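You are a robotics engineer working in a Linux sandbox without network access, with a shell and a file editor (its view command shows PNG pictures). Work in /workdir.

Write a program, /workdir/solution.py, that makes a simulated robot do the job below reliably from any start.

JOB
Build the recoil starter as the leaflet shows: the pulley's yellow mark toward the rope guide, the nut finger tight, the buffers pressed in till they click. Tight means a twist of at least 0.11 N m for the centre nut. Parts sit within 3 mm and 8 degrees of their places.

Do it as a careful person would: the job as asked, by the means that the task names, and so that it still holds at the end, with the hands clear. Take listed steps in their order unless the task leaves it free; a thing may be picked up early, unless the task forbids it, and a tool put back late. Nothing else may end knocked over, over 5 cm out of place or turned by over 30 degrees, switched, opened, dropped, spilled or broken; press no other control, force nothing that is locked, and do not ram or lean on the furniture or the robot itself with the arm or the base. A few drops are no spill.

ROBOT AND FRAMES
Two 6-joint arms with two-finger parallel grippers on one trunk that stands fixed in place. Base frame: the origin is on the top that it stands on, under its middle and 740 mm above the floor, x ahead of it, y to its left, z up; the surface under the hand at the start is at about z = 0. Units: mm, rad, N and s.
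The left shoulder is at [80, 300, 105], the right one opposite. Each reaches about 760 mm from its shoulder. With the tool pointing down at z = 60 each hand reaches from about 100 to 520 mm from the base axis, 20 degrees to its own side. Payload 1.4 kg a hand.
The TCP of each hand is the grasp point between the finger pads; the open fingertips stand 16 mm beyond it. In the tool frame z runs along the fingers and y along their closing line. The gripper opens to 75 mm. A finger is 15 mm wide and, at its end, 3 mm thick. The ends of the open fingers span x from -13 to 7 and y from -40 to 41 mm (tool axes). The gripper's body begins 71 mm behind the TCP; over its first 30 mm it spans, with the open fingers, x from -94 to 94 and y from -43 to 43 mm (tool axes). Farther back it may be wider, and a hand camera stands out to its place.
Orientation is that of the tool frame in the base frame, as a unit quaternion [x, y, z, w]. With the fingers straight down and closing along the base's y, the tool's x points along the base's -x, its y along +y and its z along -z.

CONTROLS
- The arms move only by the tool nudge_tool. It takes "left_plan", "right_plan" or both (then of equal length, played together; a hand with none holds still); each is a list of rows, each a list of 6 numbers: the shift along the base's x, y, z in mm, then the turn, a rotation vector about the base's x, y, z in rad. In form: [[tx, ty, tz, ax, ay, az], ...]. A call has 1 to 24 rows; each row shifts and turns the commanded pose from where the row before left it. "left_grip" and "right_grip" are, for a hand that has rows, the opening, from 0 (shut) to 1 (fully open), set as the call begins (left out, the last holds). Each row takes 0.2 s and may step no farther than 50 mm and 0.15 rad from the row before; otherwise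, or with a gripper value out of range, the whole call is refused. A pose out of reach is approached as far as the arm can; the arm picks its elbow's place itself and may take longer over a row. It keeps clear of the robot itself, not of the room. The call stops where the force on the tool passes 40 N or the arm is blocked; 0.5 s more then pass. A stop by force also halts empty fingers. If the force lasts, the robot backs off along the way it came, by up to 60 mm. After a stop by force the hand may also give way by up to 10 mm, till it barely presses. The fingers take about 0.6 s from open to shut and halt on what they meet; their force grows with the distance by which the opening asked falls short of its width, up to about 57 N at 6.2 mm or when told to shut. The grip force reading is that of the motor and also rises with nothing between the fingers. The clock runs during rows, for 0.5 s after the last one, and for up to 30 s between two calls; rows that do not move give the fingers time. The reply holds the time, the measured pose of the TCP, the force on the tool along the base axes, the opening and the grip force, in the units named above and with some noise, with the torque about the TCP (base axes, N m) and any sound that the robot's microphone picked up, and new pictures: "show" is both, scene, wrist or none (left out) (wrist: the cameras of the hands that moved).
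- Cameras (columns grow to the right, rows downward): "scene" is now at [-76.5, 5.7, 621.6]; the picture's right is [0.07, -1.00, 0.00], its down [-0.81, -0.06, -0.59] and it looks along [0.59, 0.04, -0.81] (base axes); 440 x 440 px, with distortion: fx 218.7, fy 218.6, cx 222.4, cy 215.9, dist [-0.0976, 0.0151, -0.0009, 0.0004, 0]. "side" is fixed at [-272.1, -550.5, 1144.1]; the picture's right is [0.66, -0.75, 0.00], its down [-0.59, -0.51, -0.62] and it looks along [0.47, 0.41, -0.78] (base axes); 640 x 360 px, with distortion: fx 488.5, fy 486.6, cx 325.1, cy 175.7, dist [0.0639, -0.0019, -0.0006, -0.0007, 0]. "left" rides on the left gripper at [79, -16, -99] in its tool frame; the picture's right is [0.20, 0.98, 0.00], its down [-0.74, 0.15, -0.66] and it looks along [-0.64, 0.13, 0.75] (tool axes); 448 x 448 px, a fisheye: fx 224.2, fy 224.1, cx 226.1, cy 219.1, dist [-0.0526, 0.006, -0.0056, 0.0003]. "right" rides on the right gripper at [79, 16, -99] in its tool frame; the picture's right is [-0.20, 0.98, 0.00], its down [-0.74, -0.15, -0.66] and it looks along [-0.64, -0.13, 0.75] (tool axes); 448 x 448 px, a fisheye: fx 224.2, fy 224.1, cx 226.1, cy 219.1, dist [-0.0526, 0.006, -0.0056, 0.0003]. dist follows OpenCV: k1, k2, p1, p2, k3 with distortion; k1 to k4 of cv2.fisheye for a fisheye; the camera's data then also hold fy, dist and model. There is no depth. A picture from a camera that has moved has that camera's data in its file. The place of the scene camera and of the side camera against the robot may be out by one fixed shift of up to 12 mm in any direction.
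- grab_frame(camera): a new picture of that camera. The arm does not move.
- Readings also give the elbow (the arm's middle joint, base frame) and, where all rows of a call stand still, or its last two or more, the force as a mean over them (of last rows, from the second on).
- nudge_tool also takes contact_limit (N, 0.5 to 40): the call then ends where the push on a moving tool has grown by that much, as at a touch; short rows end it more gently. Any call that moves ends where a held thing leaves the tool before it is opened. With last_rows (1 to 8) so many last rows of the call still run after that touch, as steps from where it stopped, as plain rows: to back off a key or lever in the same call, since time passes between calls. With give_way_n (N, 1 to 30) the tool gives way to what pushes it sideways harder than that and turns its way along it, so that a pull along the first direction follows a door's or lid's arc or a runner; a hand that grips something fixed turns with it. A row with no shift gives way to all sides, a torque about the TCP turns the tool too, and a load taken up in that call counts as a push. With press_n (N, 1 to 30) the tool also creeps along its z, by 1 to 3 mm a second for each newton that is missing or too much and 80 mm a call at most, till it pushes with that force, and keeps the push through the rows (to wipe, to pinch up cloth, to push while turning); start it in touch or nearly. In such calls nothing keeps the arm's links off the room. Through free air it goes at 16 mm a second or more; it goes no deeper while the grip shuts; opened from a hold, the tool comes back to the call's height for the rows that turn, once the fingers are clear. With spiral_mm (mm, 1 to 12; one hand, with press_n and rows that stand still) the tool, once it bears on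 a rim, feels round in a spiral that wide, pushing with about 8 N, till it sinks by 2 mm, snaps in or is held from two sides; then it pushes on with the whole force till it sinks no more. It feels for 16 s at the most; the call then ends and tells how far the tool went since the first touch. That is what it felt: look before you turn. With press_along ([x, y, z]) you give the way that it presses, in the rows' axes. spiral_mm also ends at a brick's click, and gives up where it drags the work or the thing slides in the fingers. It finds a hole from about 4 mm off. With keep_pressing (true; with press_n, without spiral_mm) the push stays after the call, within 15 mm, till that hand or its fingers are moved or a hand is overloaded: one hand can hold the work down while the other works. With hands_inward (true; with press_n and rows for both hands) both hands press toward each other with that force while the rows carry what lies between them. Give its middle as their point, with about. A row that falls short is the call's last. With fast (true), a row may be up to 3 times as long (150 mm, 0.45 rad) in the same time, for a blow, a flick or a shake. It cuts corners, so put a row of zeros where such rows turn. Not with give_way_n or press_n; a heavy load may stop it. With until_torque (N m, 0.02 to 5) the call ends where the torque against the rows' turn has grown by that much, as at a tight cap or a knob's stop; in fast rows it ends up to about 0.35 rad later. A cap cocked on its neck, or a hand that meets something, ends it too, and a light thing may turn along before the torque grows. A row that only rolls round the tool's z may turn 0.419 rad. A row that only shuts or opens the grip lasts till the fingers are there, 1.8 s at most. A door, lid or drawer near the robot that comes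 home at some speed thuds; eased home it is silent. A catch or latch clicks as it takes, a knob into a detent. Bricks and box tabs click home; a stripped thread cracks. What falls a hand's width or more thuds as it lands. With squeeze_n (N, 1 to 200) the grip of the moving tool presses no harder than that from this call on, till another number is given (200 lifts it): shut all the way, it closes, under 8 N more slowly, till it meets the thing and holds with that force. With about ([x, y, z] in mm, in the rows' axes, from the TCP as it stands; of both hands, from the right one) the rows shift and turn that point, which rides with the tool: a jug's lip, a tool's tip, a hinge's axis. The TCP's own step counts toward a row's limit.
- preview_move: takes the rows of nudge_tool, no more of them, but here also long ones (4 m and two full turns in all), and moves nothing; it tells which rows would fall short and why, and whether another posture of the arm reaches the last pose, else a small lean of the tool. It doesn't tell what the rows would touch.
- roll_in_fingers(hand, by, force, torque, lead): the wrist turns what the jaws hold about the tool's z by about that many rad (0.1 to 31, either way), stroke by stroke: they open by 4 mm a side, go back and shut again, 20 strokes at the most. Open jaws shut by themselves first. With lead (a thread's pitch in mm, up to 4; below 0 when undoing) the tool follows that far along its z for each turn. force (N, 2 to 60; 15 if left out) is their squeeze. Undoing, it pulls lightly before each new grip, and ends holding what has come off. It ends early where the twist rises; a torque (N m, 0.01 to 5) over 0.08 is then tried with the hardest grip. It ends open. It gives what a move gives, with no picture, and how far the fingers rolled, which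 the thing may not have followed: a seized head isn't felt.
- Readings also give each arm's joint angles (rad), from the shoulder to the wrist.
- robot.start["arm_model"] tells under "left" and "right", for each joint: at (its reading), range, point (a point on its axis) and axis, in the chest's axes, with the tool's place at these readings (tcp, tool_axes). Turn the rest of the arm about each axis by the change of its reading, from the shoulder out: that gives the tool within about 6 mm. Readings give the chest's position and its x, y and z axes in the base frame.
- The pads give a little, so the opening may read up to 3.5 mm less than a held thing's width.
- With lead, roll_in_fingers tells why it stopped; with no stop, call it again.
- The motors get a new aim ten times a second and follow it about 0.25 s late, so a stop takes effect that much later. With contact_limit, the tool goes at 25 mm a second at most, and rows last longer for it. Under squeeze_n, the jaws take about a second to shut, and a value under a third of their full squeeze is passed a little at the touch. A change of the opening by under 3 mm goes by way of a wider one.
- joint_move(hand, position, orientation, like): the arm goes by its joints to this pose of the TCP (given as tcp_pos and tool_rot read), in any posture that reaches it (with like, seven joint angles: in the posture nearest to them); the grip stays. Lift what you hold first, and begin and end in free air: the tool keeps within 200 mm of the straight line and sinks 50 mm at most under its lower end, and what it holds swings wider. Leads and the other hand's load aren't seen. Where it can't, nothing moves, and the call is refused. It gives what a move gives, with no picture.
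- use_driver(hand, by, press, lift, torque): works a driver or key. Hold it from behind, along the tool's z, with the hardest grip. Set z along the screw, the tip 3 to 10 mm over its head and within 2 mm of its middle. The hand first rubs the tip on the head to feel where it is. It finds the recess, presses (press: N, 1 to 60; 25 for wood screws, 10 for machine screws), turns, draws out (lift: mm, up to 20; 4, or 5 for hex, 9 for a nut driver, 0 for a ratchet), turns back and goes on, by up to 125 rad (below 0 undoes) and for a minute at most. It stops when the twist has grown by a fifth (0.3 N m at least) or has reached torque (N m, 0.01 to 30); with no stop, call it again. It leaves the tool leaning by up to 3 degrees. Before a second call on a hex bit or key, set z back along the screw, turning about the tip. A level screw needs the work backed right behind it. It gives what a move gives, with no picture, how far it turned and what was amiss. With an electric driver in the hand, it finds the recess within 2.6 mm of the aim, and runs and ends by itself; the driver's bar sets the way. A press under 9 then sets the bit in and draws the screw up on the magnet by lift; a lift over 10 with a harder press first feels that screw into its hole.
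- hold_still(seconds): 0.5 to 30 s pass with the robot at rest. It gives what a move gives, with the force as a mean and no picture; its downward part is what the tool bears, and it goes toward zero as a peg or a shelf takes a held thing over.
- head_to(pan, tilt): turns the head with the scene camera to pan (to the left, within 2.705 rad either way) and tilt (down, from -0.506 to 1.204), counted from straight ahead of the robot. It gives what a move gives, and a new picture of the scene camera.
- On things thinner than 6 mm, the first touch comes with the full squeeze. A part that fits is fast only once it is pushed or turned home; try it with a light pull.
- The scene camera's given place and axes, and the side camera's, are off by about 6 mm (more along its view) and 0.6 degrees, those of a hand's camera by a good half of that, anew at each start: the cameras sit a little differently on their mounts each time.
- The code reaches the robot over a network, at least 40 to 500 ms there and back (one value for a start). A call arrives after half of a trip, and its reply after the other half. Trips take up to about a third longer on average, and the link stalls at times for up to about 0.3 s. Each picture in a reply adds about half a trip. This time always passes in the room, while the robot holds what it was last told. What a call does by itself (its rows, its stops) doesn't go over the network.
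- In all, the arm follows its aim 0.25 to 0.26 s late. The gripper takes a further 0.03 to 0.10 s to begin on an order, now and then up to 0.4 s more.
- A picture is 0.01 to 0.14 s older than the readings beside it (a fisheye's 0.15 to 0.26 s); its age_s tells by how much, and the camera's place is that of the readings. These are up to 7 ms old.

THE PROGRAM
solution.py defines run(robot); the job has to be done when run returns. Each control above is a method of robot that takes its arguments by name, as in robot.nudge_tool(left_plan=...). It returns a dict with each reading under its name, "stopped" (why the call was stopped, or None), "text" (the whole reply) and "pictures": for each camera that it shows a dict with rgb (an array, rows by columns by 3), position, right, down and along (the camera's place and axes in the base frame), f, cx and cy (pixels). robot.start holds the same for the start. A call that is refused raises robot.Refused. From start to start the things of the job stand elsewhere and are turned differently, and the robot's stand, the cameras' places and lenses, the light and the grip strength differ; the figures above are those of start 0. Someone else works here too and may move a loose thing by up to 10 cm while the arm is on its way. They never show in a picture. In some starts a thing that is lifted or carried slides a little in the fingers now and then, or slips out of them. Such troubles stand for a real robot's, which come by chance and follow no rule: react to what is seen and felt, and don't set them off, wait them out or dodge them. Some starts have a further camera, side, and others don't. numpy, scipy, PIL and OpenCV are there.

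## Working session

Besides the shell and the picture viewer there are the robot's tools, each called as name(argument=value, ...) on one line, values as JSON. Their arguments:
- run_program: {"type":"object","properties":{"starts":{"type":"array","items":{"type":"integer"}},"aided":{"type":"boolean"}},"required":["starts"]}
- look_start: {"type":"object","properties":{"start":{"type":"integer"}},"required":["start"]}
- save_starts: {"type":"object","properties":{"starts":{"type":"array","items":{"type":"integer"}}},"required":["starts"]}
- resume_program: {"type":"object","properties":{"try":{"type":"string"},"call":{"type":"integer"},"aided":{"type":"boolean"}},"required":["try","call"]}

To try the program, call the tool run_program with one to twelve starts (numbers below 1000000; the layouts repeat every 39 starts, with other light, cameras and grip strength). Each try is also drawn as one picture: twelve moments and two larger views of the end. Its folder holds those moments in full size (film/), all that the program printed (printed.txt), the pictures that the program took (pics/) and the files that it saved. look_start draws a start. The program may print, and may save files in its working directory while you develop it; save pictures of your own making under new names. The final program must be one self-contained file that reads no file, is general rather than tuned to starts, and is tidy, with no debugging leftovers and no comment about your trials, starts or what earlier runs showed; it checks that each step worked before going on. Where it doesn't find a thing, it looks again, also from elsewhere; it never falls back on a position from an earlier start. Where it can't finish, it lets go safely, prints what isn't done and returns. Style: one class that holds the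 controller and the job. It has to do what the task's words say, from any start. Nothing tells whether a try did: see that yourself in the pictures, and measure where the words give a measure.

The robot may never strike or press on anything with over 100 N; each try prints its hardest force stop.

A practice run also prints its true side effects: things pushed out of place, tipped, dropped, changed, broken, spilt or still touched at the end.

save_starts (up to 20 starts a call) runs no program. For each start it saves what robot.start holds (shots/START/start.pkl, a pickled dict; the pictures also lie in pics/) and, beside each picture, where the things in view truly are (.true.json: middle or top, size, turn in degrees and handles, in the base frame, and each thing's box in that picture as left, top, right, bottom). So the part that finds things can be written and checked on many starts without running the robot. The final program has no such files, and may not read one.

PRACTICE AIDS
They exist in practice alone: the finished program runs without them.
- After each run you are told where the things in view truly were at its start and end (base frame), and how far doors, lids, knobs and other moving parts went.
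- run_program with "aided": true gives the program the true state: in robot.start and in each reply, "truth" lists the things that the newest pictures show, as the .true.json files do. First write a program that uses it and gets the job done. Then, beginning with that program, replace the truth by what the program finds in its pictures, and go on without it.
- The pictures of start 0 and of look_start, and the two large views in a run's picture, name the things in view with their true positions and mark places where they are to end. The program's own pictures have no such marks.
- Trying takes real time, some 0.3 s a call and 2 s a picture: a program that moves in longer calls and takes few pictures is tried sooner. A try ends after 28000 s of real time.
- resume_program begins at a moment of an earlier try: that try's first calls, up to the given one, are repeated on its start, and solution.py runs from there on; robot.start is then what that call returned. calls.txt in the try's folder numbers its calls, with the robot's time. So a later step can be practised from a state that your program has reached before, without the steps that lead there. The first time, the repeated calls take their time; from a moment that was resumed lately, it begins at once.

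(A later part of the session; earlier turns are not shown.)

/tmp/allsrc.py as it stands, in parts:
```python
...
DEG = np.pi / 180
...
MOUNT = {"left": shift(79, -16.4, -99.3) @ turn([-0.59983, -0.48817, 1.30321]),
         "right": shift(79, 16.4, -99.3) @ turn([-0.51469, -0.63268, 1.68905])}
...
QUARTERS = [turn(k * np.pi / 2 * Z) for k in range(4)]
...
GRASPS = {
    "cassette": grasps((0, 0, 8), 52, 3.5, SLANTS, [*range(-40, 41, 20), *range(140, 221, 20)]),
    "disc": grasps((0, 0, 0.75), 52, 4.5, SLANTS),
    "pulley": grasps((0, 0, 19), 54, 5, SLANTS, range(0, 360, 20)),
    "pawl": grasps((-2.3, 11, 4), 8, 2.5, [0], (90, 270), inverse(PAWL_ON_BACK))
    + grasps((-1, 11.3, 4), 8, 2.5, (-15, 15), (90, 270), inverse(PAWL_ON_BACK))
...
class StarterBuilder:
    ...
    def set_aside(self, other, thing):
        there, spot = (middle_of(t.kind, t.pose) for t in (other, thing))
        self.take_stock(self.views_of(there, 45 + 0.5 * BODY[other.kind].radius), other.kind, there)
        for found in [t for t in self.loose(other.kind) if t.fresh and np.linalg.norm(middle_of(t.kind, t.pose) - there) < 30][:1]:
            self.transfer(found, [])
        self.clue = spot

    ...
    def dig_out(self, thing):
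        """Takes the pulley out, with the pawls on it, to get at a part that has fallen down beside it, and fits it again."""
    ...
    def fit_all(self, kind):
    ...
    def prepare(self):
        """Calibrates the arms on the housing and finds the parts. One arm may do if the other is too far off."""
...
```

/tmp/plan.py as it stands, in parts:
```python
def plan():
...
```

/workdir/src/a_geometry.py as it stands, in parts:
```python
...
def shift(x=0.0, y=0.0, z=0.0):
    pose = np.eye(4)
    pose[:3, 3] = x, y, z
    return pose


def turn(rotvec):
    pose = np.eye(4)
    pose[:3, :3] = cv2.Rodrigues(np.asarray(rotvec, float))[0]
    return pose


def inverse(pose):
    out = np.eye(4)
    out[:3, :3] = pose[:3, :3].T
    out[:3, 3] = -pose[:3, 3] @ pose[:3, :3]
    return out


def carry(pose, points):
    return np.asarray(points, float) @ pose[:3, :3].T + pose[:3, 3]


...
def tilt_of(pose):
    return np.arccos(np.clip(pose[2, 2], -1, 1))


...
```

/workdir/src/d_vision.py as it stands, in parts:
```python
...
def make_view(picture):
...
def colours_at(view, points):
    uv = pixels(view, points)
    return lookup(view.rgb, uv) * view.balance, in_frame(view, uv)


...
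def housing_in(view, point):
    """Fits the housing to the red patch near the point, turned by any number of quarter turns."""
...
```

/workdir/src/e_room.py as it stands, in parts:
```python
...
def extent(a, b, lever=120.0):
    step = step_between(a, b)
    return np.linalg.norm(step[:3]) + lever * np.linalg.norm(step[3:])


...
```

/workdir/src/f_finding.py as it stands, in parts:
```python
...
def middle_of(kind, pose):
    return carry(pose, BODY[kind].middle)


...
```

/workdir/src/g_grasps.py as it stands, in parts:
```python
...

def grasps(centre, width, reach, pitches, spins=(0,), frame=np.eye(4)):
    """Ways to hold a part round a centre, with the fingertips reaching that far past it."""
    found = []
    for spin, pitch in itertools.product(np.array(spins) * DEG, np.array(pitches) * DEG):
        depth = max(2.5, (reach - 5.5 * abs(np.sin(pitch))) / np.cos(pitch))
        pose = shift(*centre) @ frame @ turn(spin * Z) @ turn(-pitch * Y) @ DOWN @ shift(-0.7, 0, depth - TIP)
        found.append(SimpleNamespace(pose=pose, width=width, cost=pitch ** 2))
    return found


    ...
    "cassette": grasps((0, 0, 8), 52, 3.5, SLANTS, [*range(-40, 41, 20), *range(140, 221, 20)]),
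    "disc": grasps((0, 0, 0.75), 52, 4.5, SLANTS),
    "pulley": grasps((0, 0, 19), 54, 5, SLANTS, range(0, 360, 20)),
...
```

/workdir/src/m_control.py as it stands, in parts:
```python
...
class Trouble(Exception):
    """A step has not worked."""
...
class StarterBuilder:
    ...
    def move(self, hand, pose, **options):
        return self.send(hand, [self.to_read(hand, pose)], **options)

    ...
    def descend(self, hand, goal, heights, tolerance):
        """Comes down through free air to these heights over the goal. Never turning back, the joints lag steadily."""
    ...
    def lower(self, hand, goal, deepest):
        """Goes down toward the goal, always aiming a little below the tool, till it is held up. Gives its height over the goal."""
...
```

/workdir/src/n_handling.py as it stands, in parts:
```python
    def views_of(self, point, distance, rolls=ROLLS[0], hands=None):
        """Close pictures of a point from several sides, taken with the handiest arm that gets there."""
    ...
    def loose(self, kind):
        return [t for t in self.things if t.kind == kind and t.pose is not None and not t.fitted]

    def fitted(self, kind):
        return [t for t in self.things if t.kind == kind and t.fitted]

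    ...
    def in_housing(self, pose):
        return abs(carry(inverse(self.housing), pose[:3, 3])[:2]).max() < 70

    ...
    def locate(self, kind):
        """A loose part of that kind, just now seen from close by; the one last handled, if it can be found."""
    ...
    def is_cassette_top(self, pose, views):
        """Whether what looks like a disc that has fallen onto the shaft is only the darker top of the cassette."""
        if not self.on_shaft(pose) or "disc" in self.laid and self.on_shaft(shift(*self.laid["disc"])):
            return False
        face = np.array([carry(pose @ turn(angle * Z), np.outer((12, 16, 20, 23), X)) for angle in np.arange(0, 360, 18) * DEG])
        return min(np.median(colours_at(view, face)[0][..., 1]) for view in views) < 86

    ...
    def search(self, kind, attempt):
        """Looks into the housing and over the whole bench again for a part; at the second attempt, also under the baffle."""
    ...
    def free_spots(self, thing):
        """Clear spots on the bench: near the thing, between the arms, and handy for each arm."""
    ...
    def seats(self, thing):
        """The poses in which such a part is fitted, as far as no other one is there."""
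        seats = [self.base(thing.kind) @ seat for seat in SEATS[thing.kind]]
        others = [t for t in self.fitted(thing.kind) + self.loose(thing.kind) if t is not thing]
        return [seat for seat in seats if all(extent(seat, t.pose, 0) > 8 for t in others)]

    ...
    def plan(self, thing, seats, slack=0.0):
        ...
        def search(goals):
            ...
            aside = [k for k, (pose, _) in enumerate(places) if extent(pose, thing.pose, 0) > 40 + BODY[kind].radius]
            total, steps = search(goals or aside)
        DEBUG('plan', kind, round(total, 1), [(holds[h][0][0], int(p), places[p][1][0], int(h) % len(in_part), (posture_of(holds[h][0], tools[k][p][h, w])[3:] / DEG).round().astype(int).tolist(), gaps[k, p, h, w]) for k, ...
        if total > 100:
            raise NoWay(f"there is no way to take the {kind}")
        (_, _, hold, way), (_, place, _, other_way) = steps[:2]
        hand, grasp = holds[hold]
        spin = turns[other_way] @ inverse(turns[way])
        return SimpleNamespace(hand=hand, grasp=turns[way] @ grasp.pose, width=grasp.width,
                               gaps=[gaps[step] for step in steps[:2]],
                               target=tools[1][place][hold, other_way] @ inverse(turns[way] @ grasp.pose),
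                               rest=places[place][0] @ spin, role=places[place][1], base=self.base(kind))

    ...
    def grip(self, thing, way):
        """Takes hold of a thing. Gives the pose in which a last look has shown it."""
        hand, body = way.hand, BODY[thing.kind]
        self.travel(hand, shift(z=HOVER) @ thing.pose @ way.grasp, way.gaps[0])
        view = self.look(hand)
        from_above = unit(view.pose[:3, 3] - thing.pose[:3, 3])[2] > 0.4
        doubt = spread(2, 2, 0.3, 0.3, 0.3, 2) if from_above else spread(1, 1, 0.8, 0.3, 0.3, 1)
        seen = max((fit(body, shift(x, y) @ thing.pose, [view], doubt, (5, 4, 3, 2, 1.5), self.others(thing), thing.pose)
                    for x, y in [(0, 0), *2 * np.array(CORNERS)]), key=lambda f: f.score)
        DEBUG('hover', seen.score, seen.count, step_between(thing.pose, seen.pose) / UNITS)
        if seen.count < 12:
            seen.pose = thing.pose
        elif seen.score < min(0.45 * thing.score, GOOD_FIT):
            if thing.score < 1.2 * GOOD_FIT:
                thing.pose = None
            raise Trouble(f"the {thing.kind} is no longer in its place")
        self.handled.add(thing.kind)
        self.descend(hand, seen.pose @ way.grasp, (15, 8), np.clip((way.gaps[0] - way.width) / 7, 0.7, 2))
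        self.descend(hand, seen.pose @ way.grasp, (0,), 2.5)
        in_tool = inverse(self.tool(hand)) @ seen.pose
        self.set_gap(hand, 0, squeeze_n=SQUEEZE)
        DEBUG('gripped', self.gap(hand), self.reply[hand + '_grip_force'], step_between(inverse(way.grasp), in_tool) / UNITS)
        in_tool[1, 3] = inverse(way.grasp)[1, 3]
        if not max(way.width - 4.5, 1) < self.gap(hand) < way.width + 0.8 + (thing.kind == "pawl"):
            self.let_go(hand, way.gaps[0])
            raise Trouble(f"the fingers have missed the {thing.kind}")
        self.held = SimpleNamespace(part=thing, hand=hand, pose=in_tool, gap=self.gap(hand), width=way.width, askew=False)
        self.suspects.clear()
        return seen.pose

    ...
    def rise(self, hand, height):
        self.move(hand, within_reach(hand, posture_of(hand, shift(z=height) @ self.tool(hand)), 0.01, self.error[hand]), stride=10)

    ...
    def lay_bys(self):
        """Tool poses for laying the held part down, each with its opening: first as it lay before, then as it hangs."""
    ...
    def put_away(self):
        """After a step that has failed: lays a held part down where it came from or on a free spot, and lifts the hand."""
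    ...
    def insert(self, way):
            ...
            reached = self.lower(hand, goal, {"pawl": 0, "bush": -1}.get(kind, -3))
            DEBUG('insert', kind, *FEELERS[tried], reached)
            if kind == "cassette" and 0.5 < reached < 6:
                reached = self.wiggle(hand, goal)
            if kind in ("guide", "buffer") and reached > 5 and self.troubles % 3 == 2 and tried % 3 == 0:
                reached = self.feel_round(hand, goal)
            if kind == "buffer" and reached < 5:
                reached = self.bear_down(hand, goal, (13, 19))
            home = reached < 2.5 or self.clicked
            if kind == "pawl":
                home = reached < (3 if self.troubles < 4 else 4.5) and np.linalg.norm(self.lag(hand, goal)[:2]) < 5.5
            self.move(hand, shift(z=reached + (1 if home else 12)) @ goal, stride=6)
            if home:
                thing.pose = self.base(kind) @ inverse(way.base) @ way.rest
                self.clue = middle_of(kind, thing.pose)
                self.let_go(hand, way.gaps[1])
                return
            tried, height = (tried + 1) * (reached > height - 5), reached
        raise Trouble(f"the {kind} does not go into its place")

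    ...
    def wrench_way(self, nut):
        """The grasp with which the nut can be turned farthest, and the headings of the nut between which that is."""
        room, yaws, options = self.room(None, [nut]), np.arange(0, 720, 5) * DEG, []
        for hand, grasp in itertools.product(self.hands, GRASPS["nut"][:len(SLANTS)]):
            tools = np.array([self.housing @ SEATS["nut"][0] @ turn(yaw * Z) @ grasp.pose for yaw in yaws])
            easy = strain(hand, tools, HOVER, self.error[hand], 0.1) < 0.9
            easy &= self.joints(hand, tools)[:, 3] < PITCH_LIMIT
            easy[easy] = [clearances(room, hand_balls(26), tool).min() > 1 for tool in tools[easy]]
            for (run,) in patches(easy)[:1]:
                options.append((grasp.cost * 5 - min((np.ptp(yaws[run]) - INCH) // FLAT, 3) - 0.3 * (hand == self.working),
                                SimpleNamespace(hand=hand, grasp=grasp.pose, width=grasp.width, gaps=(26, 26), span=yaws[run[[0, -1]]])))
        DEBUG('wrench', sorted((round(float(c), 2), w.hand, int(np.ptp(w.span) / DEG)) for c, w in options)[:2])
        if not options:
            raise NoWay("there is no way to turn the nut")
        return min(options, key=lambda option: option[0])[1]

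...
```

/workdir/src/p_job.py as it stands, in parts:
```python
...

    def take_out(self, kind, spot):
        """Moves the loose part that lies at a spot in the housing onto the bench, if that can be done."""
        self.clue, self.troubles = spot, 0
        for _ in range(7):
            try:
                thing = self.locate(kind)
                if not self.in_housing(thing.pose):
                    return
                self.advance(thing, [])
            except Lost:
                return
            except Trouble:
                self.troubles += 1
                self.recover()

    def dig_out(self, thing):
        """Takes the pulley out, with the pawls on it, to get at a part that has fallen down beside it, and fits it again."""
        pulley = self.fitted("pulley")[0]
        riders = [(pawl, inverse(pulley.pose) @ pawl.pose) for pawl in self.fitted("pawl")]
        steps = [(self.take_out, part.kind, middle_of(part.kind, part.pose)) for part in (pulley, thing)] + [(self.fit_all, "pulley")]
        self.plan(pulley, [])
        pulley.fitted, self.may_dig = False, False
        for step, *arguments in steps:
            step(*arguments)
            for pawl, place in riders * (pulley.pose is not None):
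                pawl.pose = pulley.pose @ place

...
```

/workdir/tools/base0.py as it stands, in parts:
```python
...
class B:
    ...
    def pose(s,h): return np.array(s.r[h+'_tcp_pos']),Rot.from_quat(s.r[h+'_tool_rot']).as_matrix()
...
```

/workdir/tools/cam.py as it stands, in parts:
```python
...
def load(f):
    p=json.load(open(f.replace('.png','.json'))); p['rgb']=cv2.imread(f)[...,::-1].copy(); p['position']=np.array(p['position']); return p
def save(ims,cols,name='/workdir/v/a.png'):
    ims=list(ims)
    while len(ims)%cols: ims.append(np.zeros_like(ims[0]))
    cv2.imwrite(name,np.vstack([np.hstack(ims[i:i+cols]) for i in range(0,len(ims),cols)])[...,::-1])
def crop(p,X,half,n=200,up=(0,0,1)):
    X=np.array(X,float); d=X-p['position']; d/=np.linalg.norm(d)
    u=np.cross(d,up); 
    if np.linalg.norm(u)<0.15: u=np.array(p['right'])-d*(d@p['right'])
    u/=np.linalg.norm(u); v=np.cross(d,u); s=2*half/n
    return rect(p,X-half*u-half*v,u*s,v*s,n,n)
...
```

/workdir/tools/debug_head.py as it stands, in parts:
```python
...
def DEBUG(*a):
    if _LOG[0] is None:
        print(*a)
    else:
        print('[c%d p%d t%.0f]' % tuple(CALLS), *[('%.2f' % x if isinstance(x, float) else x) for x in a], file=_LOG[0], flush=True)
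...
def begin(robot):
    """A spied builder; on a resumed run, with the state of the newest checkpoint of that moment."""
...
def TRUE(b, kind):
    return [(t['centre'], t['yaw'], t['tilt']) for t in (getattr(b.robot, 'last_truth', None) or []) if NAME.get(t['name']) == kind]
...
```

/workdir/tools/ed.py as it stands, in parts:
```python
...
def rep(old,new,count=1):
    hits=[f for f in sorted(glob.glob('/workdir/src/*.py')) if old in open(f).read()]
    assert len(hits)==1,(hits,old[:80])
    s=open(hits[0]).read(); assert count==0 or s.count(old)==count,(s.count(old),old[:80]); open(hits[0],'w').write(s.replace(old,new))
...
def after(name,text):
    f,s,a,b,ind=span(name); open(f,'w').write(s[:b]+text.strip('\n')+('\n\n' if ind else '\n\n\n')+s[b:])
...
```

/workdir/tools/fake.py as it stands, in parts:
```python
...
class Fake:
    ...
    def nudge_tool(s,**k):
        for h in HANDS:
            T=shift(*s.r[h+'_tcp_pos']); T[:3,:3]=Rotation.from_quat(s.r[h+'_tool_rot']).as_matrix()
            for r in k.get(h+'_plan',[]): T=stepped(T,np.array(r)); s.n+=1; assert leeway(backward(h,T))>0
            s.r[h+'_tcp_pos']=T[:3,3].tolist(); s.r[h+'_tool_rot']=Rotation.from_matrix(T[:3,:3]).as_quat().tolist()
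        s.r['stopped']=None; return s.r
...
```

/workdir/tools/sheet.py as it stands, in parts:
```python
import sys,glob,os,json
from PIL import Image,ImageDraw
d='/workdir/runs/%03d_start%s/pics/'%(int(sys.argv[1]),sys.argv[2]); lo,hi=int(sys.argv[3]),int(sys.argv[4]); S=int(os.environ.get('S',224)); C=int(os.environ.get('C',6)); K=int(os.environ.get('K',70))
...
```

```bash
cd /workdir; cat > solution.py <<'E'
import numpy as np
np.set_printoptions(precision=1, suppress=True)
def run(robot):
    s = robot.start
    hand = min(("left", "right"), key=lambda h: -s[h + "_grip_force"])
    def show(tag, r): print(tag, np.array(r[hand + "_tcp_pos"]), np.array(r[hand + "_wrist_force"]), r[hand + "_finger_gap"], r["stopped"])
    def look(cam=hand):
        r = robot.grab_frame(camera=cam)
        print([(t["name"], t["centre"], t["yaw"], t["tilt"]) for t in r["truth"] if t["name"] in ("centre nut", "pawl retainer")])
    def go(*d, **k):
        r = robot.nudge_tool(**{hand + "_plan": [[x / 2 for x in d] + [0, 0, 0]] * 2 + [[0] * 6]}, **k); show(d, r)
    print(hand, s[hand + "_tool_rot"]); show("start", s); look()
    go(0, 0, 0, **{hand + "_grip": 26 / 75}); look(); go(0, 0, 25); look(); look("scene")
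E
```

```text
(no output)
```

resume_program(try="052_start343", call=838, aided=true)

```text
start 343: the program ran to its end; ended at 1353 s after 6 calls; force stops 0; side effects: none; picture: runs/054_start343/film.png
truly, at the start (base frame, mm): spring cassette middle [154.0, 228.0, 6.0], turned 119.0 degrees; spring cover disc middle [126.0, 114.0, 19.0], turned -73.0 degrees; rope pulley middle [326.0, 355.0, 13.0], turned 178.0 degrees; pawl middle [424.0, 47.0, 4.0], turned 1.0 degrees; pawl middle [113.0, -105.0, 4.0], turned -46.0 degrees; friction bush middle [194.0, -89.0, 9.0], turned 0.0 degrees; pawl retainer middle [392.0, -59.0, 6.0], turned -67.0 degrees; rope guide middle [352.0, 187.0, 9.0], turned 112.0 degrees; air baffle middle [394.0, -205.0, 8.0], turned -174.0 degrees; centre nut middle [350.0, -262.0, 8.0], turned 166.0 degrees; corner buffer middle [410.0, -377.0, 11.0], turned 152.0 degrees; corner buffer middle [203.0, -313.0, 11.0], turned -52.0 degrees; corner buffer middle [449.0, -62.0, 11.0], turned 106.0 degrees; corner buffer middle [150.0, -15.0, 11.0], turned 28.0 degrees; base gasket middle [400.0, -460.0, 19.0], turned -90.0 degrees; starter parts board middle [225.0, -185.0, 12.0], turned -90.0 degrees
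truly, at the end (base frame, mm): spring cassette middle [290.0, 37.0, 28.0], turned -91.0 degrees; spring cover disc middle [290.0, 40.0, 34.0], turned -83.0 degrees; rope pulley middle [290.0, 40.0, 48.0], turned -91.0 degrees; pawl middle [295.0, 24.0, 58.0], turned -87.0 degrees; pawl middle [283.0, 57.0, 58.0], turned 89.0 degrees; friction bush middle [290.0, 40.0, 62.0], turned 126.0 degrees; pawl retainer middle [290.0, 40.0, 73.0], turned -65.0 degrees; rope guide middle [352.0, 187.0, 9.0], turned 112.0 degrees; air baffle middle [394.0, -204.0, 8.0], turned -174.0 degrees; centre nut middle [299.0, 86.0, 29.0], turned -19.0 degrees; corner buffer middle [410.0, -377.0, 11.0], turned 152.0 degrees; corner buffer middle [203.0, -313.0, 11.0], turned -52.0 degrees; corner buffer middle [449.0, -62.0, 11.0], turned 106.0 degrees; corner buffer middle [150.0, -15.0, 11.0], turned 28.0 degrees; shim board middle [126.0, 114.0, 9.0], turned -73.0 degrees; starter parts board middle [225.0, -185.0, 12.0], turned -90.0 degrees
right [-0.518, 0.849, 0.053, 0.088]
start [296.3  32.4 100. ] [0.7 2.7 0.7] 13.3 None
[('pawl retainer', [290.0, 40.0, 73.0], -65.0, 0), ('centre nut', [293.0, 50.0, 89.0], -154.0, 25)]
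(0, 0, 0) [291.3  25.7  99.1] [ 1.1 -0.1  0.1] 26.1 None
[('pawl retainer', [290.0, 40.0, 73.0], -65.0, 0), ('centre nut', [299.0, 86.0, 29.0], -19.0, 90)]
(0, 0, 25) [290.7  23.1 126.5] [-0.7 -0.5 -0.1] 26.1 None
[('pawl retainer', [290.0, 40.0, 73.0], -65.0, 0), ('centre nut', [299.0, 86.0, 29.0], -19.0, 90)]
[('pawl retainer', [290.0, 40.0, 73.0], -65.0, 0), ('centre nut', [299.0, 86.0, 29.0], -19.0, 90)]
```

```bash
cd /workdir; cp data/final_run51.py solution.py; ls runs/054*/pics; K=0 S=448 C=3 ./py tools/sheet.py 54 343 0 9999
```

```text
901_right.json
901_right.png
903_right.json
903_right.png
905_right.json
905_right.png
906_scene.json
906_scene.png
```

View /workdir/v/a.png

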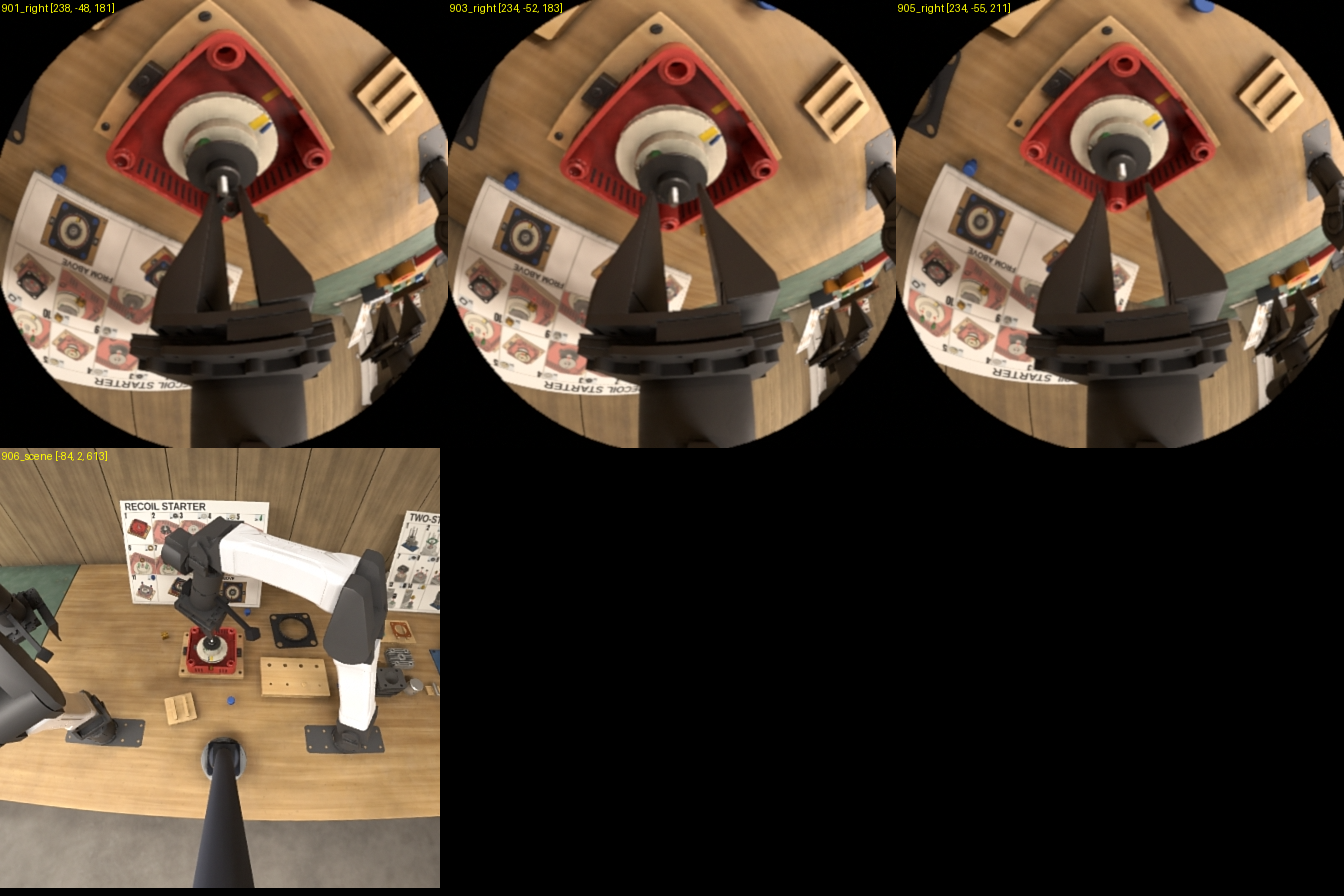

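```bash
cd /workdir; for k in nut retainer; do echo $k; grep -h -B1 "insert $k" runs/04[2-9]*/log.txt | grep -v '^--' | paste - - | ./py -c "
import sys,re,numpy as np
R=[]
for l in sys.stdin:
    m=re.search(r'lower \S+ \[([^\]]*)\]',l)
    if not m: continue
    v=np.array(m.group(1).split(),float)
    if v[2]<2.5: R.append((round(np.hypot(*v[:2]),1),round(v[2],1)))
print(len(R),sorted([(float(a),float(b)) for a,b in R]))"; done
cat > /tmp/a.py <<'E'
from dev import *
H=shift(290,40)@turn(-np.pi/2*Z)
for n in (901,903,905):
    p=cam.load(f'runs/054_start343/pics/{n}_right.png'); v=make_view(p); v.blockers=[]
    f=housing_in(v,np.array([290,40,30.]))
    best=min((f.pose@q for q in QUARTERS),key=lambda p:extent(p,H))
    tool=H@inverse(best)@v.pose@inverse(MOUNT['right'])
    print(n,round(f.score,2),'tcp',tool[:3,3],'x',tool[:3,0],'z',tool[:3,2],'nut in tool',carry(inverse(tool),np.array([293,50,89.])))
    if n==901:
        for g in GRASPS['nut'][:8]:
            P=tool@inverse(g.pose); print('   ',middle_of('nut',P),round(tilt_of(P)/DEG),middle_of('nut',inverse(g.pose)))
E
./py /tmp/a.py; ./py -c "
from PIL import Image
o=Image.new('RGB',(1200,600))
for i,n in enumerate((901,903)): o.paste(Image.open(f'runs/054_start343/pics/{n}_right.png').convert('RGB').crop((175,140,275,240)).resize((600,600),Image.BICUBIC).point(lambda x:int(255*(x/255)**.6)),(600*i,0))
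o.save('v/b.png')"
```

```text
nut
48 [(0.3, -3.4), (0.3, -3.3), (0.3, -1.3), (0.3, -0.6), (0.3, 0.7), (0.4, -3.3), (0.4, -1.7), (0.4, -1.7), (0.4, -1.0), (0.5, -3.2), (0.5, -2.3), (0.5, -1.6), (0.6, -2.4), (0.6, -0.7), (0.6, -0.6), (0.6, -0.1), (0.6, 1.6), (0.7, -3.1), (0.7, -2.9), (0.7, -2.7), (0.7, -2.5), (0.7, -2.2), (0.7, -2.2), (0.9, -3.2), (0.9, -2.7), (0.9, -1.6), (0.9, -0.9), (1.0, -1.0), (1.0, -1.0), (1.1, -0.8), (1.2, -3.2), (1.3, -2.5), (1.3, -2.3), (1.3, -1.6), (1.3, -1.1), (1.3, -0.5), (1.3, 0.9), (1.4, -0.8), (1.4, 0.6), (1.5, -2.5), (1.5, -1.5), (1.5, -1.3), (1.5, 0.6), (1.5, 1.4), (1.7, -1.6), (1.8, 0.2), (1.9, 0.2), (2.1, -1.2)]
retainer
49 [(0.1, -2.0), (0.1, -1.9), (0.1, -1.6), (0.1, -0.8), (0.1, -0.7), (0.1, -0.6), (0.2, -2.1), (0.2, -1.8), (0.2, -1.6), (0.2, -1.5), (0.2, -1.4), (0.2, -1.4), (0.2, -1.3), (0.2, -0.9), (0.2, -0.2), (0.3, -2.6), (0.3, -2.2), (0.3, -2.0), (0.3, -1.9), (0.3, -1.5), (0.3, -1.4), (0.3, -1.2), (0.3, -1.0), (0.3, -0.6), (0.3, -0.3), (0.3, -0.3), (0.4, -1.7), (0.4, -1.2), (0.4, -1.1), (0.4, -1.0), (0.5, -1.9), (0.5, -1.4), (0.5, -1.0), (0.5, -0.2), (0.5, -0.1), (0.6, -2.0), (0.6, -1.5), (0.6, -0.4), (0.6, 0.2), (0.7, -2.1), (0.7, -1.9), (0.7, -1.8), (0.7, -1.3), (0.7, -1.2), (0.8, -1.8), (0.9, -0.4), (0.9, -0.4), (1.0, -1.2), (2.4, -1.2)]
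901 0.44 tcp [291.09  43.21 100.54] x [-0.5  -0.83 -0.25] z [ 0.12  0.22 -0.97] nut in tool [-3.71  1.75 12.89]
    [292.95  46.54  86.24] 38 [-0.11  0.   14.8 ]
    [292.66  46.04  86.9 ] 26 [ 0.28  0.   14.01]
    [292.33  45.47  87.78] 14 [ 0.7  0.  13. ]
    [292.25  45.34  86.69] 3 [ 1.12  0.   14.01]
    [292.14  45.19  85.83] 10 [ 1.51  0.   14.8 ]
    [292.    44.95  85.44] 22 [ 1.88  0.   15.12]
    [293.16  46.89  86.  ] 49 [-0.45  0.   15.14]
    [291.88  44.74  85.56] 30 [ 2.09  0.   14.94]
903 0.43 tcp [286.73  36.07  99.47] x [-0.5  -0.84 -0.22] z [ 0.11  0.19 -0.98] nut in tool [-12.52   1.65  13.55]
905 0.46 tcp [285.79  33.38 126.87] x [-0.5  -0.84 -0.22] z [ 0.11  0.19 -0.98] nut in tool [-9.36  2.05 40.87]
```

View /workdir/v/b.png

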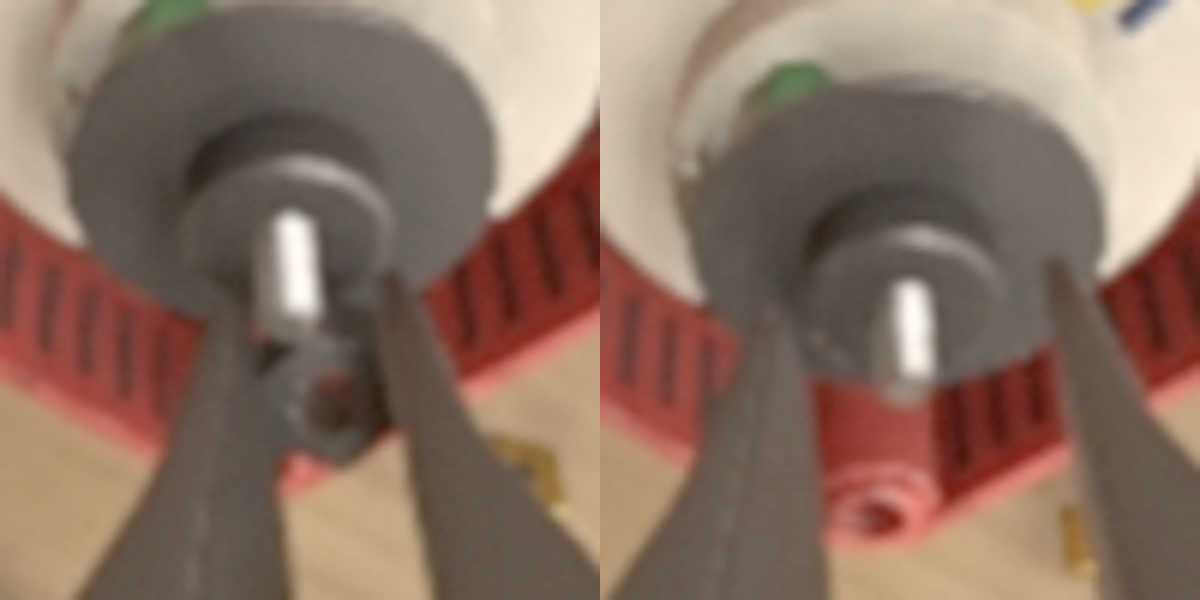

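```bash
cd /workdir; grep -h -B1 "insert nut" runs/04[2-9]*/log.txt | grep -v '^--' | paste - - | ./py -c "
import sys,re,numpy as np
R=[]
for l in sys.stdin:
    m=re.search(r'lower \S+ \[([^\]]*)\]',l)
    if not m: continue
    v=np.array(m.group(1).split(),float)
    if v[2]>=2.5: R.append(round(float(np.hypot(*v[:2])),1))
print('held up',sorted(R))"
grep -l 'located disc [0-9.]* \[ *[0-9.-]* *[0-9.-]* *-\?[0-4]\.' runs/*/log.txt | while read f; do echo $f; grep -v 'cand\|housing\|lower' $f | grep -A6 -m2 'located disc [0-9.]* \[ *[0-9.-]* *[0-9.-]* *-\?[0-4]\.' | cut -c1-170; done | head -50; ./py tools/ed.py hand_balls; ./py tools/ed.py clearances; grep -n '"disc"\|"bench"' src/e_room.py; cat tools/ed.py | head -30; cat tools/fake.py | head -50
```

```text
held up [0.3, 0.5, 0.5, 0.5, 0.5, 0.5, 0.5, 0.6, 0.6, 0.7, 0.7, 0.7, 0.7, 0.8, 0.9, 0.9, 1.0, 1.2, 1.3, 1.5, 1.5, 1.6, 1.7, 1.7, 1.7, 1.7, 1.8, 1.8, 1.9, 2.0, 2.2, 2.3, 3.1]
runs/011_start0/log.txt
[c113 p38 t269] located disc 0.71 [310.62 199.6   18.63] tilt 0.61 [([292.0, 203.0, 19.0], -60.0, 0)]
[c113 p38 t269] plan disc 3.48 [('left', 0, 2, array([-0.,  1., 85.]), 64), ('left', 1, 2, array([   0.,    0., -103.]), 64)]
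[c116 p39 t279] hover 0.64 140 [-0.31 -0.13  0.05 -0.04  0.06 -0.04]
runs/011_start6/log.txt
[c146 p40 t359] located disc 0.70 [111.57  11.94  17.77] tilt 0.52 [([112.0, 13.0, 19.0], -110.0, 0)]
[c146 p40 t359] plan disc 3.45 [('right', 0, 2, array([ -0.,  -0., -17.]), 64), ('right', 1, 2, array([  0.,  -0., -91.]), 64)]
[c148 p41 t365] hover 0.70 140 [-0.41 -0.46  0.21  0.01 -0.01  0.26]
[c154 p41 t375] gripped 50.10 32.10 [ 0.78  0.23 -0.05 -0.31 -0.17 -0.03]
[c158 p42 t386] in hand 0.67 123 [ 0.1  -0.19 -0.58 -0.58 -0.79 -0.  ] gap 50.10
[c163 p42 t394] insert disc (0, 0, 0) 51.60
[c174 p42 t412] insert disc (np.float64(1.5), np.float64(0.0), 0) 5.18
runs/012_start0/log.txt
[c112 p38 t260] located disc 0.71 [306.96 200.3   18.15] tilt 0.35 [([292.0, 203.0, 19.0], -60.0, 0)]
[c112 p38 t260] plan disc 3.56 [('left', 0, 2, array([-0., -0., 59.]), 64), ('left', 1, 2, array([   0.,    0., -102.]), 64)]
[c114 p39 t262] hover 0.67 140 [ 0.51  0.35  0.07 -0.03 -0.07 -0.04]
[c120 p39 t270] gripped 49.60 34.30 [-0.19 -0.11 -1.12  0.1   0.16 -0.02]
[c125 p40 t284] in hand 0.57 123 [ 1.23  0.1  -0.01 -0.26 -1.16 -0.11] gap 49.60
[c134 p40 t296] insert disc (0, 0, 0) -0.02
[c139 p41 t303] placed disc 0.59 [ 0.33  0.74 -5.9  -0.21  0.14 -0.01] [([340.0, 40.0, 34.0], 104.0, 0)]
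runs/012_start6/log.txt
[c128 p38 t330] located disc 0.66 [108.78  12.28  17.85] tilt 0.61 [([112.0, 13.0, 19.0], -110.0, 0)]
[c128 p38 t330] plan disc 3.51 [('right', 0, 2, array([-1., -0., -8.]), 64), ('right', 1, 2, array([  0.,  -0., -91.]), 64)]
[c130 p39 t334] hover 0.69 140 [ 0.21 -0.35  0.04  0.05 -0.03  0.23]
[c133 p39 t340] gripped 50.70 31.50 [ 0.21  0.14  0.7  -0.02  0.33  0.08]
[c137 p40 t351] in hand 0.63 124 [-0.96 -0.21 -0.86 -0.47 -1.09  0.15] gap 50.70
[c148 p40 t370] insert disc (0, 0, 0) -0.80
[c153 p41 t377] placed disc 0.81 [-0.93  0.29 -6.14 -0.33  0.12  0.02] [([290.0, -110.0, 34.0], 117.0, 0)]
runs/032_start4/log.txt
[c160 p41 t347] located disc 0.81 [334.74 -61.1   33.84] tilt 0.23 [([340.0, -60.0, 34.0], -138.0, 0)]
[c160 p41 t347]    misfit disc [ 0.49 -0.71 -0.41 -0.18  0.14  0.21]
[c160 p41 t347] CK  cpu 47
[c166 p43 t366] located pulley 0.49 [351.83 248.83  10.4 ] tilt 0.21 [([361.0, 249.0, 13.0], -88.0, 0)]
[c166 p43 t366]    misfit pulley [ 17.57 309.19 -36.25  -0.19   0.09   1.68]
[c166 p43 t366] plan pulley 3.59 [('l', 0, 'b', 49, [-5, -11, 67], 66), ('l', 1, 's', 49, [5, -11, 114], 66)]
[c169 p44 t379] hover 0.55 286 [-0.54  0.04 -0.34 -0.25 -0.04  0.33]
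runs/032_start5/log.txt
[c121 p37 t294] located disc 0.68 [263.61  97.23  17.32] tilt 0.35 [([277.0, 97.0, 19.0], -90.0, 0)]
[c121 p37 t294]    misfit disc [-64.51 156.52 -16.93   0.33  -0.12  -1.96]
[c121 p37 t294] plan disc 3.30 [('r', 0, 'b', 2, [0, 0, 95], 64), ('r', 1, 's', 2, [0, 0, 102], 64)]
[c126 p38 t315] hover 0.67 140 [-1.1   0.82  0.07  0.06  0.09  0.09]
[c130 p38 t321] gripped 49.40 29.70 [-0.46  1.05  0.69 -0.35  0.03 -0.33]
[c133 p39 t325] in hand 0.52 125 [ 0.87 -0.11 -0.14 -0.45 -0.3   0.01] gap 49.40
[c147 p39 t341] insert disc 0.00 0.00 28.27
runs/032_start7/log.txt
[c147 p39 t329] located disc 0.68 [316.84  -2.38  19.48] tilt 0.78 [([315.0, -7.0, 19.0], -76.0, 0)]
[c147 p39 t329]    misfit disc [-25.8  152.45 -14.77  -0.47   0.62  -5.36]
[c147 p39 t329] plan disc 3.31 [('r', 0, 'b', 2, [-1, 0, 46], 64), ('r', 1, 's', 2, [0, 0, -94], 64)]
[c149 p40 t332] hover 0.63 140 [ 0.35 -0.28 -0.01  0.04 -0.03  0.05]
[c153 p40 t339] gripped 50.80 31.70 [-0.43  0.16 -0.05 -0.26  0.37  0.17]
def hand_balls(gap):
    """Balls (x, y, z, radius) that stand for a hand with this opening, in the tool's frame."""
    balls = [(x, y, -82, 19) for x in (-79, -44, -8) for y in (-32, 0, 32)]
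    balls += [(-90, y, -75, 5) for y in (-39, 39)]
    balls += [(-44, 0, -118, 38), (-44, 0, -166, 46), (79, 14, -103, 24), (79, -14, -103, 24),
              (50, 0, -128, 24), (14, 0, -138, 24)]
    for side in (-1, 1):
        rings = finger(side, gap).rings
        balls += [(x, side * (gap / 2 + y), z, 4) for x, z in ((-50, -37), (-60, -44), (-72, -49), (-82, -52), (-91, -55))
                  for y in (7, 15, -0.45 * z)]
        for z in (16, 14.3, 10, 5, -1, -8, -16, -25, -34, -44, -54):
            a, b, c, d = (np.array([np.interp(z, rings[:, 0, 2], rings[:, j, k]) for k in range(3)]) for j in range(4))
            for start, end in ((a, b), (d, c)):
                balls += [(*p, 0.045 * (TIP - z)) for p in np.linspace(start, end, 4 + int((TIP - z) / 16))]
    return np.array(balls, float)

def clearances(room, balls, pose):
    return (distances(room, carry(pose, balls[:, :3])) - balls[:, 3]).min(1)

18:    "bench": [box(2000, 2000, -200, 0)],
22:    "disc": [drum(26, 0, 1.5)],
import re,glob
def rep(old,new,count=1):
    hits=[f for f in sorted(glob.glob('/workdir/src/*.py')) if old in open(f).read()]
    assert len(hits)==1,(hits,old[:80])
    s=open(hits[0]).read(); assert count==0 or s.count(old)==count,(s.count(old),old[:80]); open(hits[0],'w').write(s.replace(old,new))
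def span(name):
    for f in sorted(glob.glob('/workdir/src/*.py')):
        s=open(f).read(); m=re.search(r'^( *)def '+name+r'\(',s,re.M)
        if m:
            e=re.compile(r'^ {0,%d}[^ \n]'%len(m.group(1)),re.M).search(s,m.end())
            return f,s,m.start(),e.start() if e else len(s),len(m.group(1))
    raise KeyError(name)
def setdef(name,text):
    f,s,a,b,ind=span(name); text=text.strip('\n')
    open(f,'w').write(s[:a]+(text+('\n\n' if ind else '\n\n\n') if text else '')+s[b:])
def after(name,text):
    f,s,a,b,ind=span(name); open(f,'w').write(s[:b]+text.strip('\n')+('\n\n' if ind else '\n\n\n')+s[b:])
if __name__=='__main__':
    import sys
    for n in sys.argv[1:]:
        f,s,a,b,_=span(n); print(s[a:b].rstrip()+'\n')
from dev import *
class Fake:
    class Refused(Exception): pass
    def __init__(s,i): s.start=pickle.load(open(f'/workdir/shots/{i}/start.pkl','rb')); s.r=dict(s.start); s.n=0
    def nudge_tool(s,**k):
        for h in HANDS:
            T=shift(*s.r[h+'_tcp_pos']); T[:3,:3]=Rotation.from_quat(s.r[h+'_tool_rot']).as_matrix()
            for r in k.get(h+'_plan',[]): T=stepped(T,np.array(r)); s.n+=1; assert leeway(backward(h,T))>0
            s.r[h+'_tcp_pos']=T[:3,3].tolist(); s.r[h+'_tool_rot']=Rotation.from_matrix(T[:3,:3]).as_quat().tolist()
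        s.r['stopped']=None; return s.r
    def preview_move(s,**k):
        s.previews=getattr(s,'previews',0)+1
        for h in HANDS:
            T=shift(*s.r[h+'_tcp_pos']); T[:3,:3]=Rotation.from_quat(s.r[h+'_tool_rot']).as_matrix(); bad=[]
            for r in k.get(h+'_plan',[]):
                T=stepped(T,np.array(r)); bad.append(clearances(ORACLE,hand_balls(25),T).min()<0 or (posture_of(h,T)[1]<125 and T[2,3]<100))
            if any(bad): return {'text':'would meet'+' no clear posture'*bool(bad[-1])}
        return {'text':''}
ORACLE=room_of([([drum(float(os.environ.get('OR',60)),0,170)],shift(*arm_base(h)[:2])) for h in HANDS])
```

```bash
cd /workdir; cat > /tmp/e.py <<'E'
from ed import *
rep('''def grasps(centre, width, reach, pitches, spins=(0,), frame=np.eye(4)):
    """Ways to hold a part round a centre, with the fingertips reaching that far past it."""''',
'''def grasps(centre, width, reach, pitches, spins=(0,), frame=np.eye(4), flush=False):
    """Ways to hold a part round a centre, with the fingertips reaching that far past it.

    In a flush one, a last resort for a thin part, the fingertips stand on what the part lies on.
    """''')
rep('width=width, cost=pitch ** 2))','width=width, flush=flush, cost=pitch ** 2 + 3 * flush))')
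rep('"disc": grasps((0, 0, 0.75), 52, 4.5, SLANTS),','"disc": grasps((0, 0, 0.75), 52, 4.5, SLANTS) + grasps((0, 0, 2.3), 52, 2.5, [0], flush=True),')
rep('grasp=turns[way] @ grasp.pose, width=grasp.width,','grasp=turns[way] @ grasp.pose, width=grasp.width, flush=grasp.flush,')
rep('''SimpleNamespace(hand=hand, grasp=grasp.pose, width=grasp.width, gaps=(26, 26), span=yaws[run[[0, -1]]])))''',
'''SimpleNamespace(hand=hand, grasp=grasp.pose, width=grasp.width, flush=False, gaps=(26, 26),
                                                span=yaws[run[[0, -1]]])))''')
rep('''        self.descend(hand, seen.pose @ way.grasp, (15, 8), np.clip((way.gaps[0] - way.width) / 7, 0.7, 2))
        self.descend(hand, seen.pose @ way.grasp, (0,), 2.5)
''','''        goal = seen.pose @ way.grasp
        self.descend(hand, goal, (15, 8), np.clip((way.gaps[0] - way.width) / 7, 0.7, 2))
        if way.flush:
            self.move(hand, shift(z=self.lower(hand, goal, -4) - 4) @ goal)
        else:
            self.descend(hand, goal, (0,), 2.5)
''')
rep('''            home = reached < 2.5 or self.clicked
            if kind == "pawl":
                home = reached < (3 if self.troubles < 4 else 4.5) and np.linalg.norm(self.lag(hand, goal)[:2]) < 5.5
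''','''            home, aside = reached < 2.5 or self.clicked, np.linalg.norm(self.lag(hand, goal)[:2])
            if kind == "pawl":
                home = reached < (3 if self.troubles < 4 else 4.5) and aside < 5.5
            if kind == "nut" and home and aside > 3 + self.troubles / 4:
                self.held.askew = True
                raise Trouble("the nut has slid down beside the stud")
''')
rep('''        steps = [(self.take_out, part.kind, middle_of(part.kind, part.pose)) for part in (pulley, thing)] + [(self.fit_all, "pulley")]
''','''        steps = [(self.take_out, part.kind, middle_of(part.kind, part.pose)) for part in (pulley, thing)]
        steps += [(self.check_disc, pulley), (self.fit_all, "disc"), (self.fit_all, "pulley")]
''')
after('take_out','''
    def check_disc(self, pulley):
        """The disc can come out along with the pulley. If it is gone from the shaft, moves the pulley off it."""
        if pulley.pose is None:
            pulley = self.locate("pulley")
        disc, self.laid["disc"] = self.fitted("disc")[0], middle_of("pulley", pulley.pose)
        views = self.views_of(middle_of("disc", disc.pose), 58)
        if not views:
            raise Trouble("the disc cannot be looked at")
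        if self.is_cassette_top(disc.pose, views):
            disc.pose, disc.fitted = None, False
            self.set_aside(pulley, pulley)
''')
rep('''        return min(np.median(colours_at(view, face)[0][..., 1]) for view in views) < 86''','''        DEBUG('face', [int(np.median(colours_at(view, face)[0][..., 1])) for view in views], TRUE(self, 'disc'))
        return min(np.median(colours_at(view, face)[0][..., 1]) for view in views) < 86''')
E
./py /tmp/e.py
cat > mains/dig.py <<'E'


def run(robot):
    R, b, resumed = begin(robot)
    try:
        b.prepare(); b.fit_all('cassette')
        seat = b.housing @ SEATS['disc'][0]
        disc = b.locate('disc')
        b.grip(disc, b.plan(disc, b.seats(disc))); b.rise(b.working, HOVER); b.held.askew = True; b.put_away()
        disc = b.locate('disc'); spot = middle_of('disc', disc.pose) * [1, 1, 0]
        DEBUG('SCENARIO disc on bench', spot, TRUE(b, 'disc'))
        disc.pose, disc.fitted = seat, True
        b.fit_all('pulley')
        b.free_spots = lambda thing: [spot + 1.5 * Z] if b.in_housing(thing.pose) else StarterBuilder.free_spots(b, thing)
        globals()['CK'] = lambda b: ''
        DEBUG('SCENARIO dig, disc gone'); b.dig_out(b.loose('pawl')[0])
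        DEBUG('SCENARIO done', TRUE(b, 'disc'), TRUE(b, 'pulley'))
        del b.free_spots
        DEBUG('SCENARIO dig, disc there'); b.dig_out(b.loose('pawl')[0])
        DEBUG('SCENARIO done', TRUE(b, 'disc'), TRUE(b, 'pulley'))
    except Exception: print(traceback.format_exc()[-500:]); DEBUG(traceback.format_exc())
    raise SystemExit('practice only')
E
./build mains/dig.py
cat > /tmp/t.py <<'E'
from fake import *
import time
for d in sorted(glob.glob('runs/049_start*'))[:3]:
    S=pickle.load(open(sorted(glob.glob(d+'/ck_*'),key=lambda f:int(f.split('_')[-2]))[2],'rb'))
    b=StarterBuilder(Fake(int(d.split('start')[1])%39)); vars(b).update(S['state']); b.passable=lambda *a:True
    disc=b.loose('disc')[0]; t=time.time(); w=b.plan(disc,b.seats(disc)); print('flush',w.flush,time.time()-t)
    b.held=SimpleNamespace(part=disc,hand=w.hand,pose=inverse(w.grasp),gap=50,width=52,askew=True); print('laybys',[t[:3,3] for t,g in b.lay_bys()][:2]); b.held=None
    disc.pose=shift(*b.free_spots(disc)[0]); t=time.time(); w=b.plan(disc,b.seats(disc)); print('flush',w.flush,time.time()-t)
E
./py /tmp/t.py
```

```text
2568 solution.py
plan disc 3.3 [('r', 0, 'b', 2, [0, 0, 95], 64), ('r', 1, 's', 2, [0, 0, -93], 64)]
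flush False 0.18520593643188477
laybys [array([153.92, -49.38,  17.  ]), array([109.91, 100.92,  17.  ])]
plan disc 15.8 [('r', 0, 'b', 6, [0, 0, 99], 64), ('r', 1, 's', 6, [0, 0, -93], 64)]
flush True 8.27041220664978
plan disc 3.3 [('r', 0, 'b', 2, [0, 0, 101], 64), ('r', 1, 's', 2, [0, 0, 102], 64)]
flush False 0.14754271507263184
laybys [array([ 383.1 , -394.21,   17.  ]), array([107.19,  97.52,  17.  ])]
plan disc 16.0 [('l', 0, 'b', 6, [0, 0, 28], 64), ('l', 1, 's', 6, [0, 0, 108], 64)]
flush True 6.337159633636475
plan disc 3.3 [('r', 0, 'b', 2, [0, 0, 50], 64), ('r', 1, 's', 2, [0, 0, -93], 64)]
flush False 0.2522151470184326
laybys [array([  92.44, -103.18,   17.  ]), array([181.19,  62.5 ,  17.  ])]
plan disc 15.8 [('r', 0, 'b', 6, [0, 0, -95], 64), ('r', 1, 's', 6, [0, 0, 101], 64)]
flush True 11.380828857421875
```

```bash
cd /workdir; sed -i "s/SystemExit('practice only')/RuntimeError('practice only')/" mains/dig.py; ./build mains/dig.py
```

```text
2568 solution.py
```

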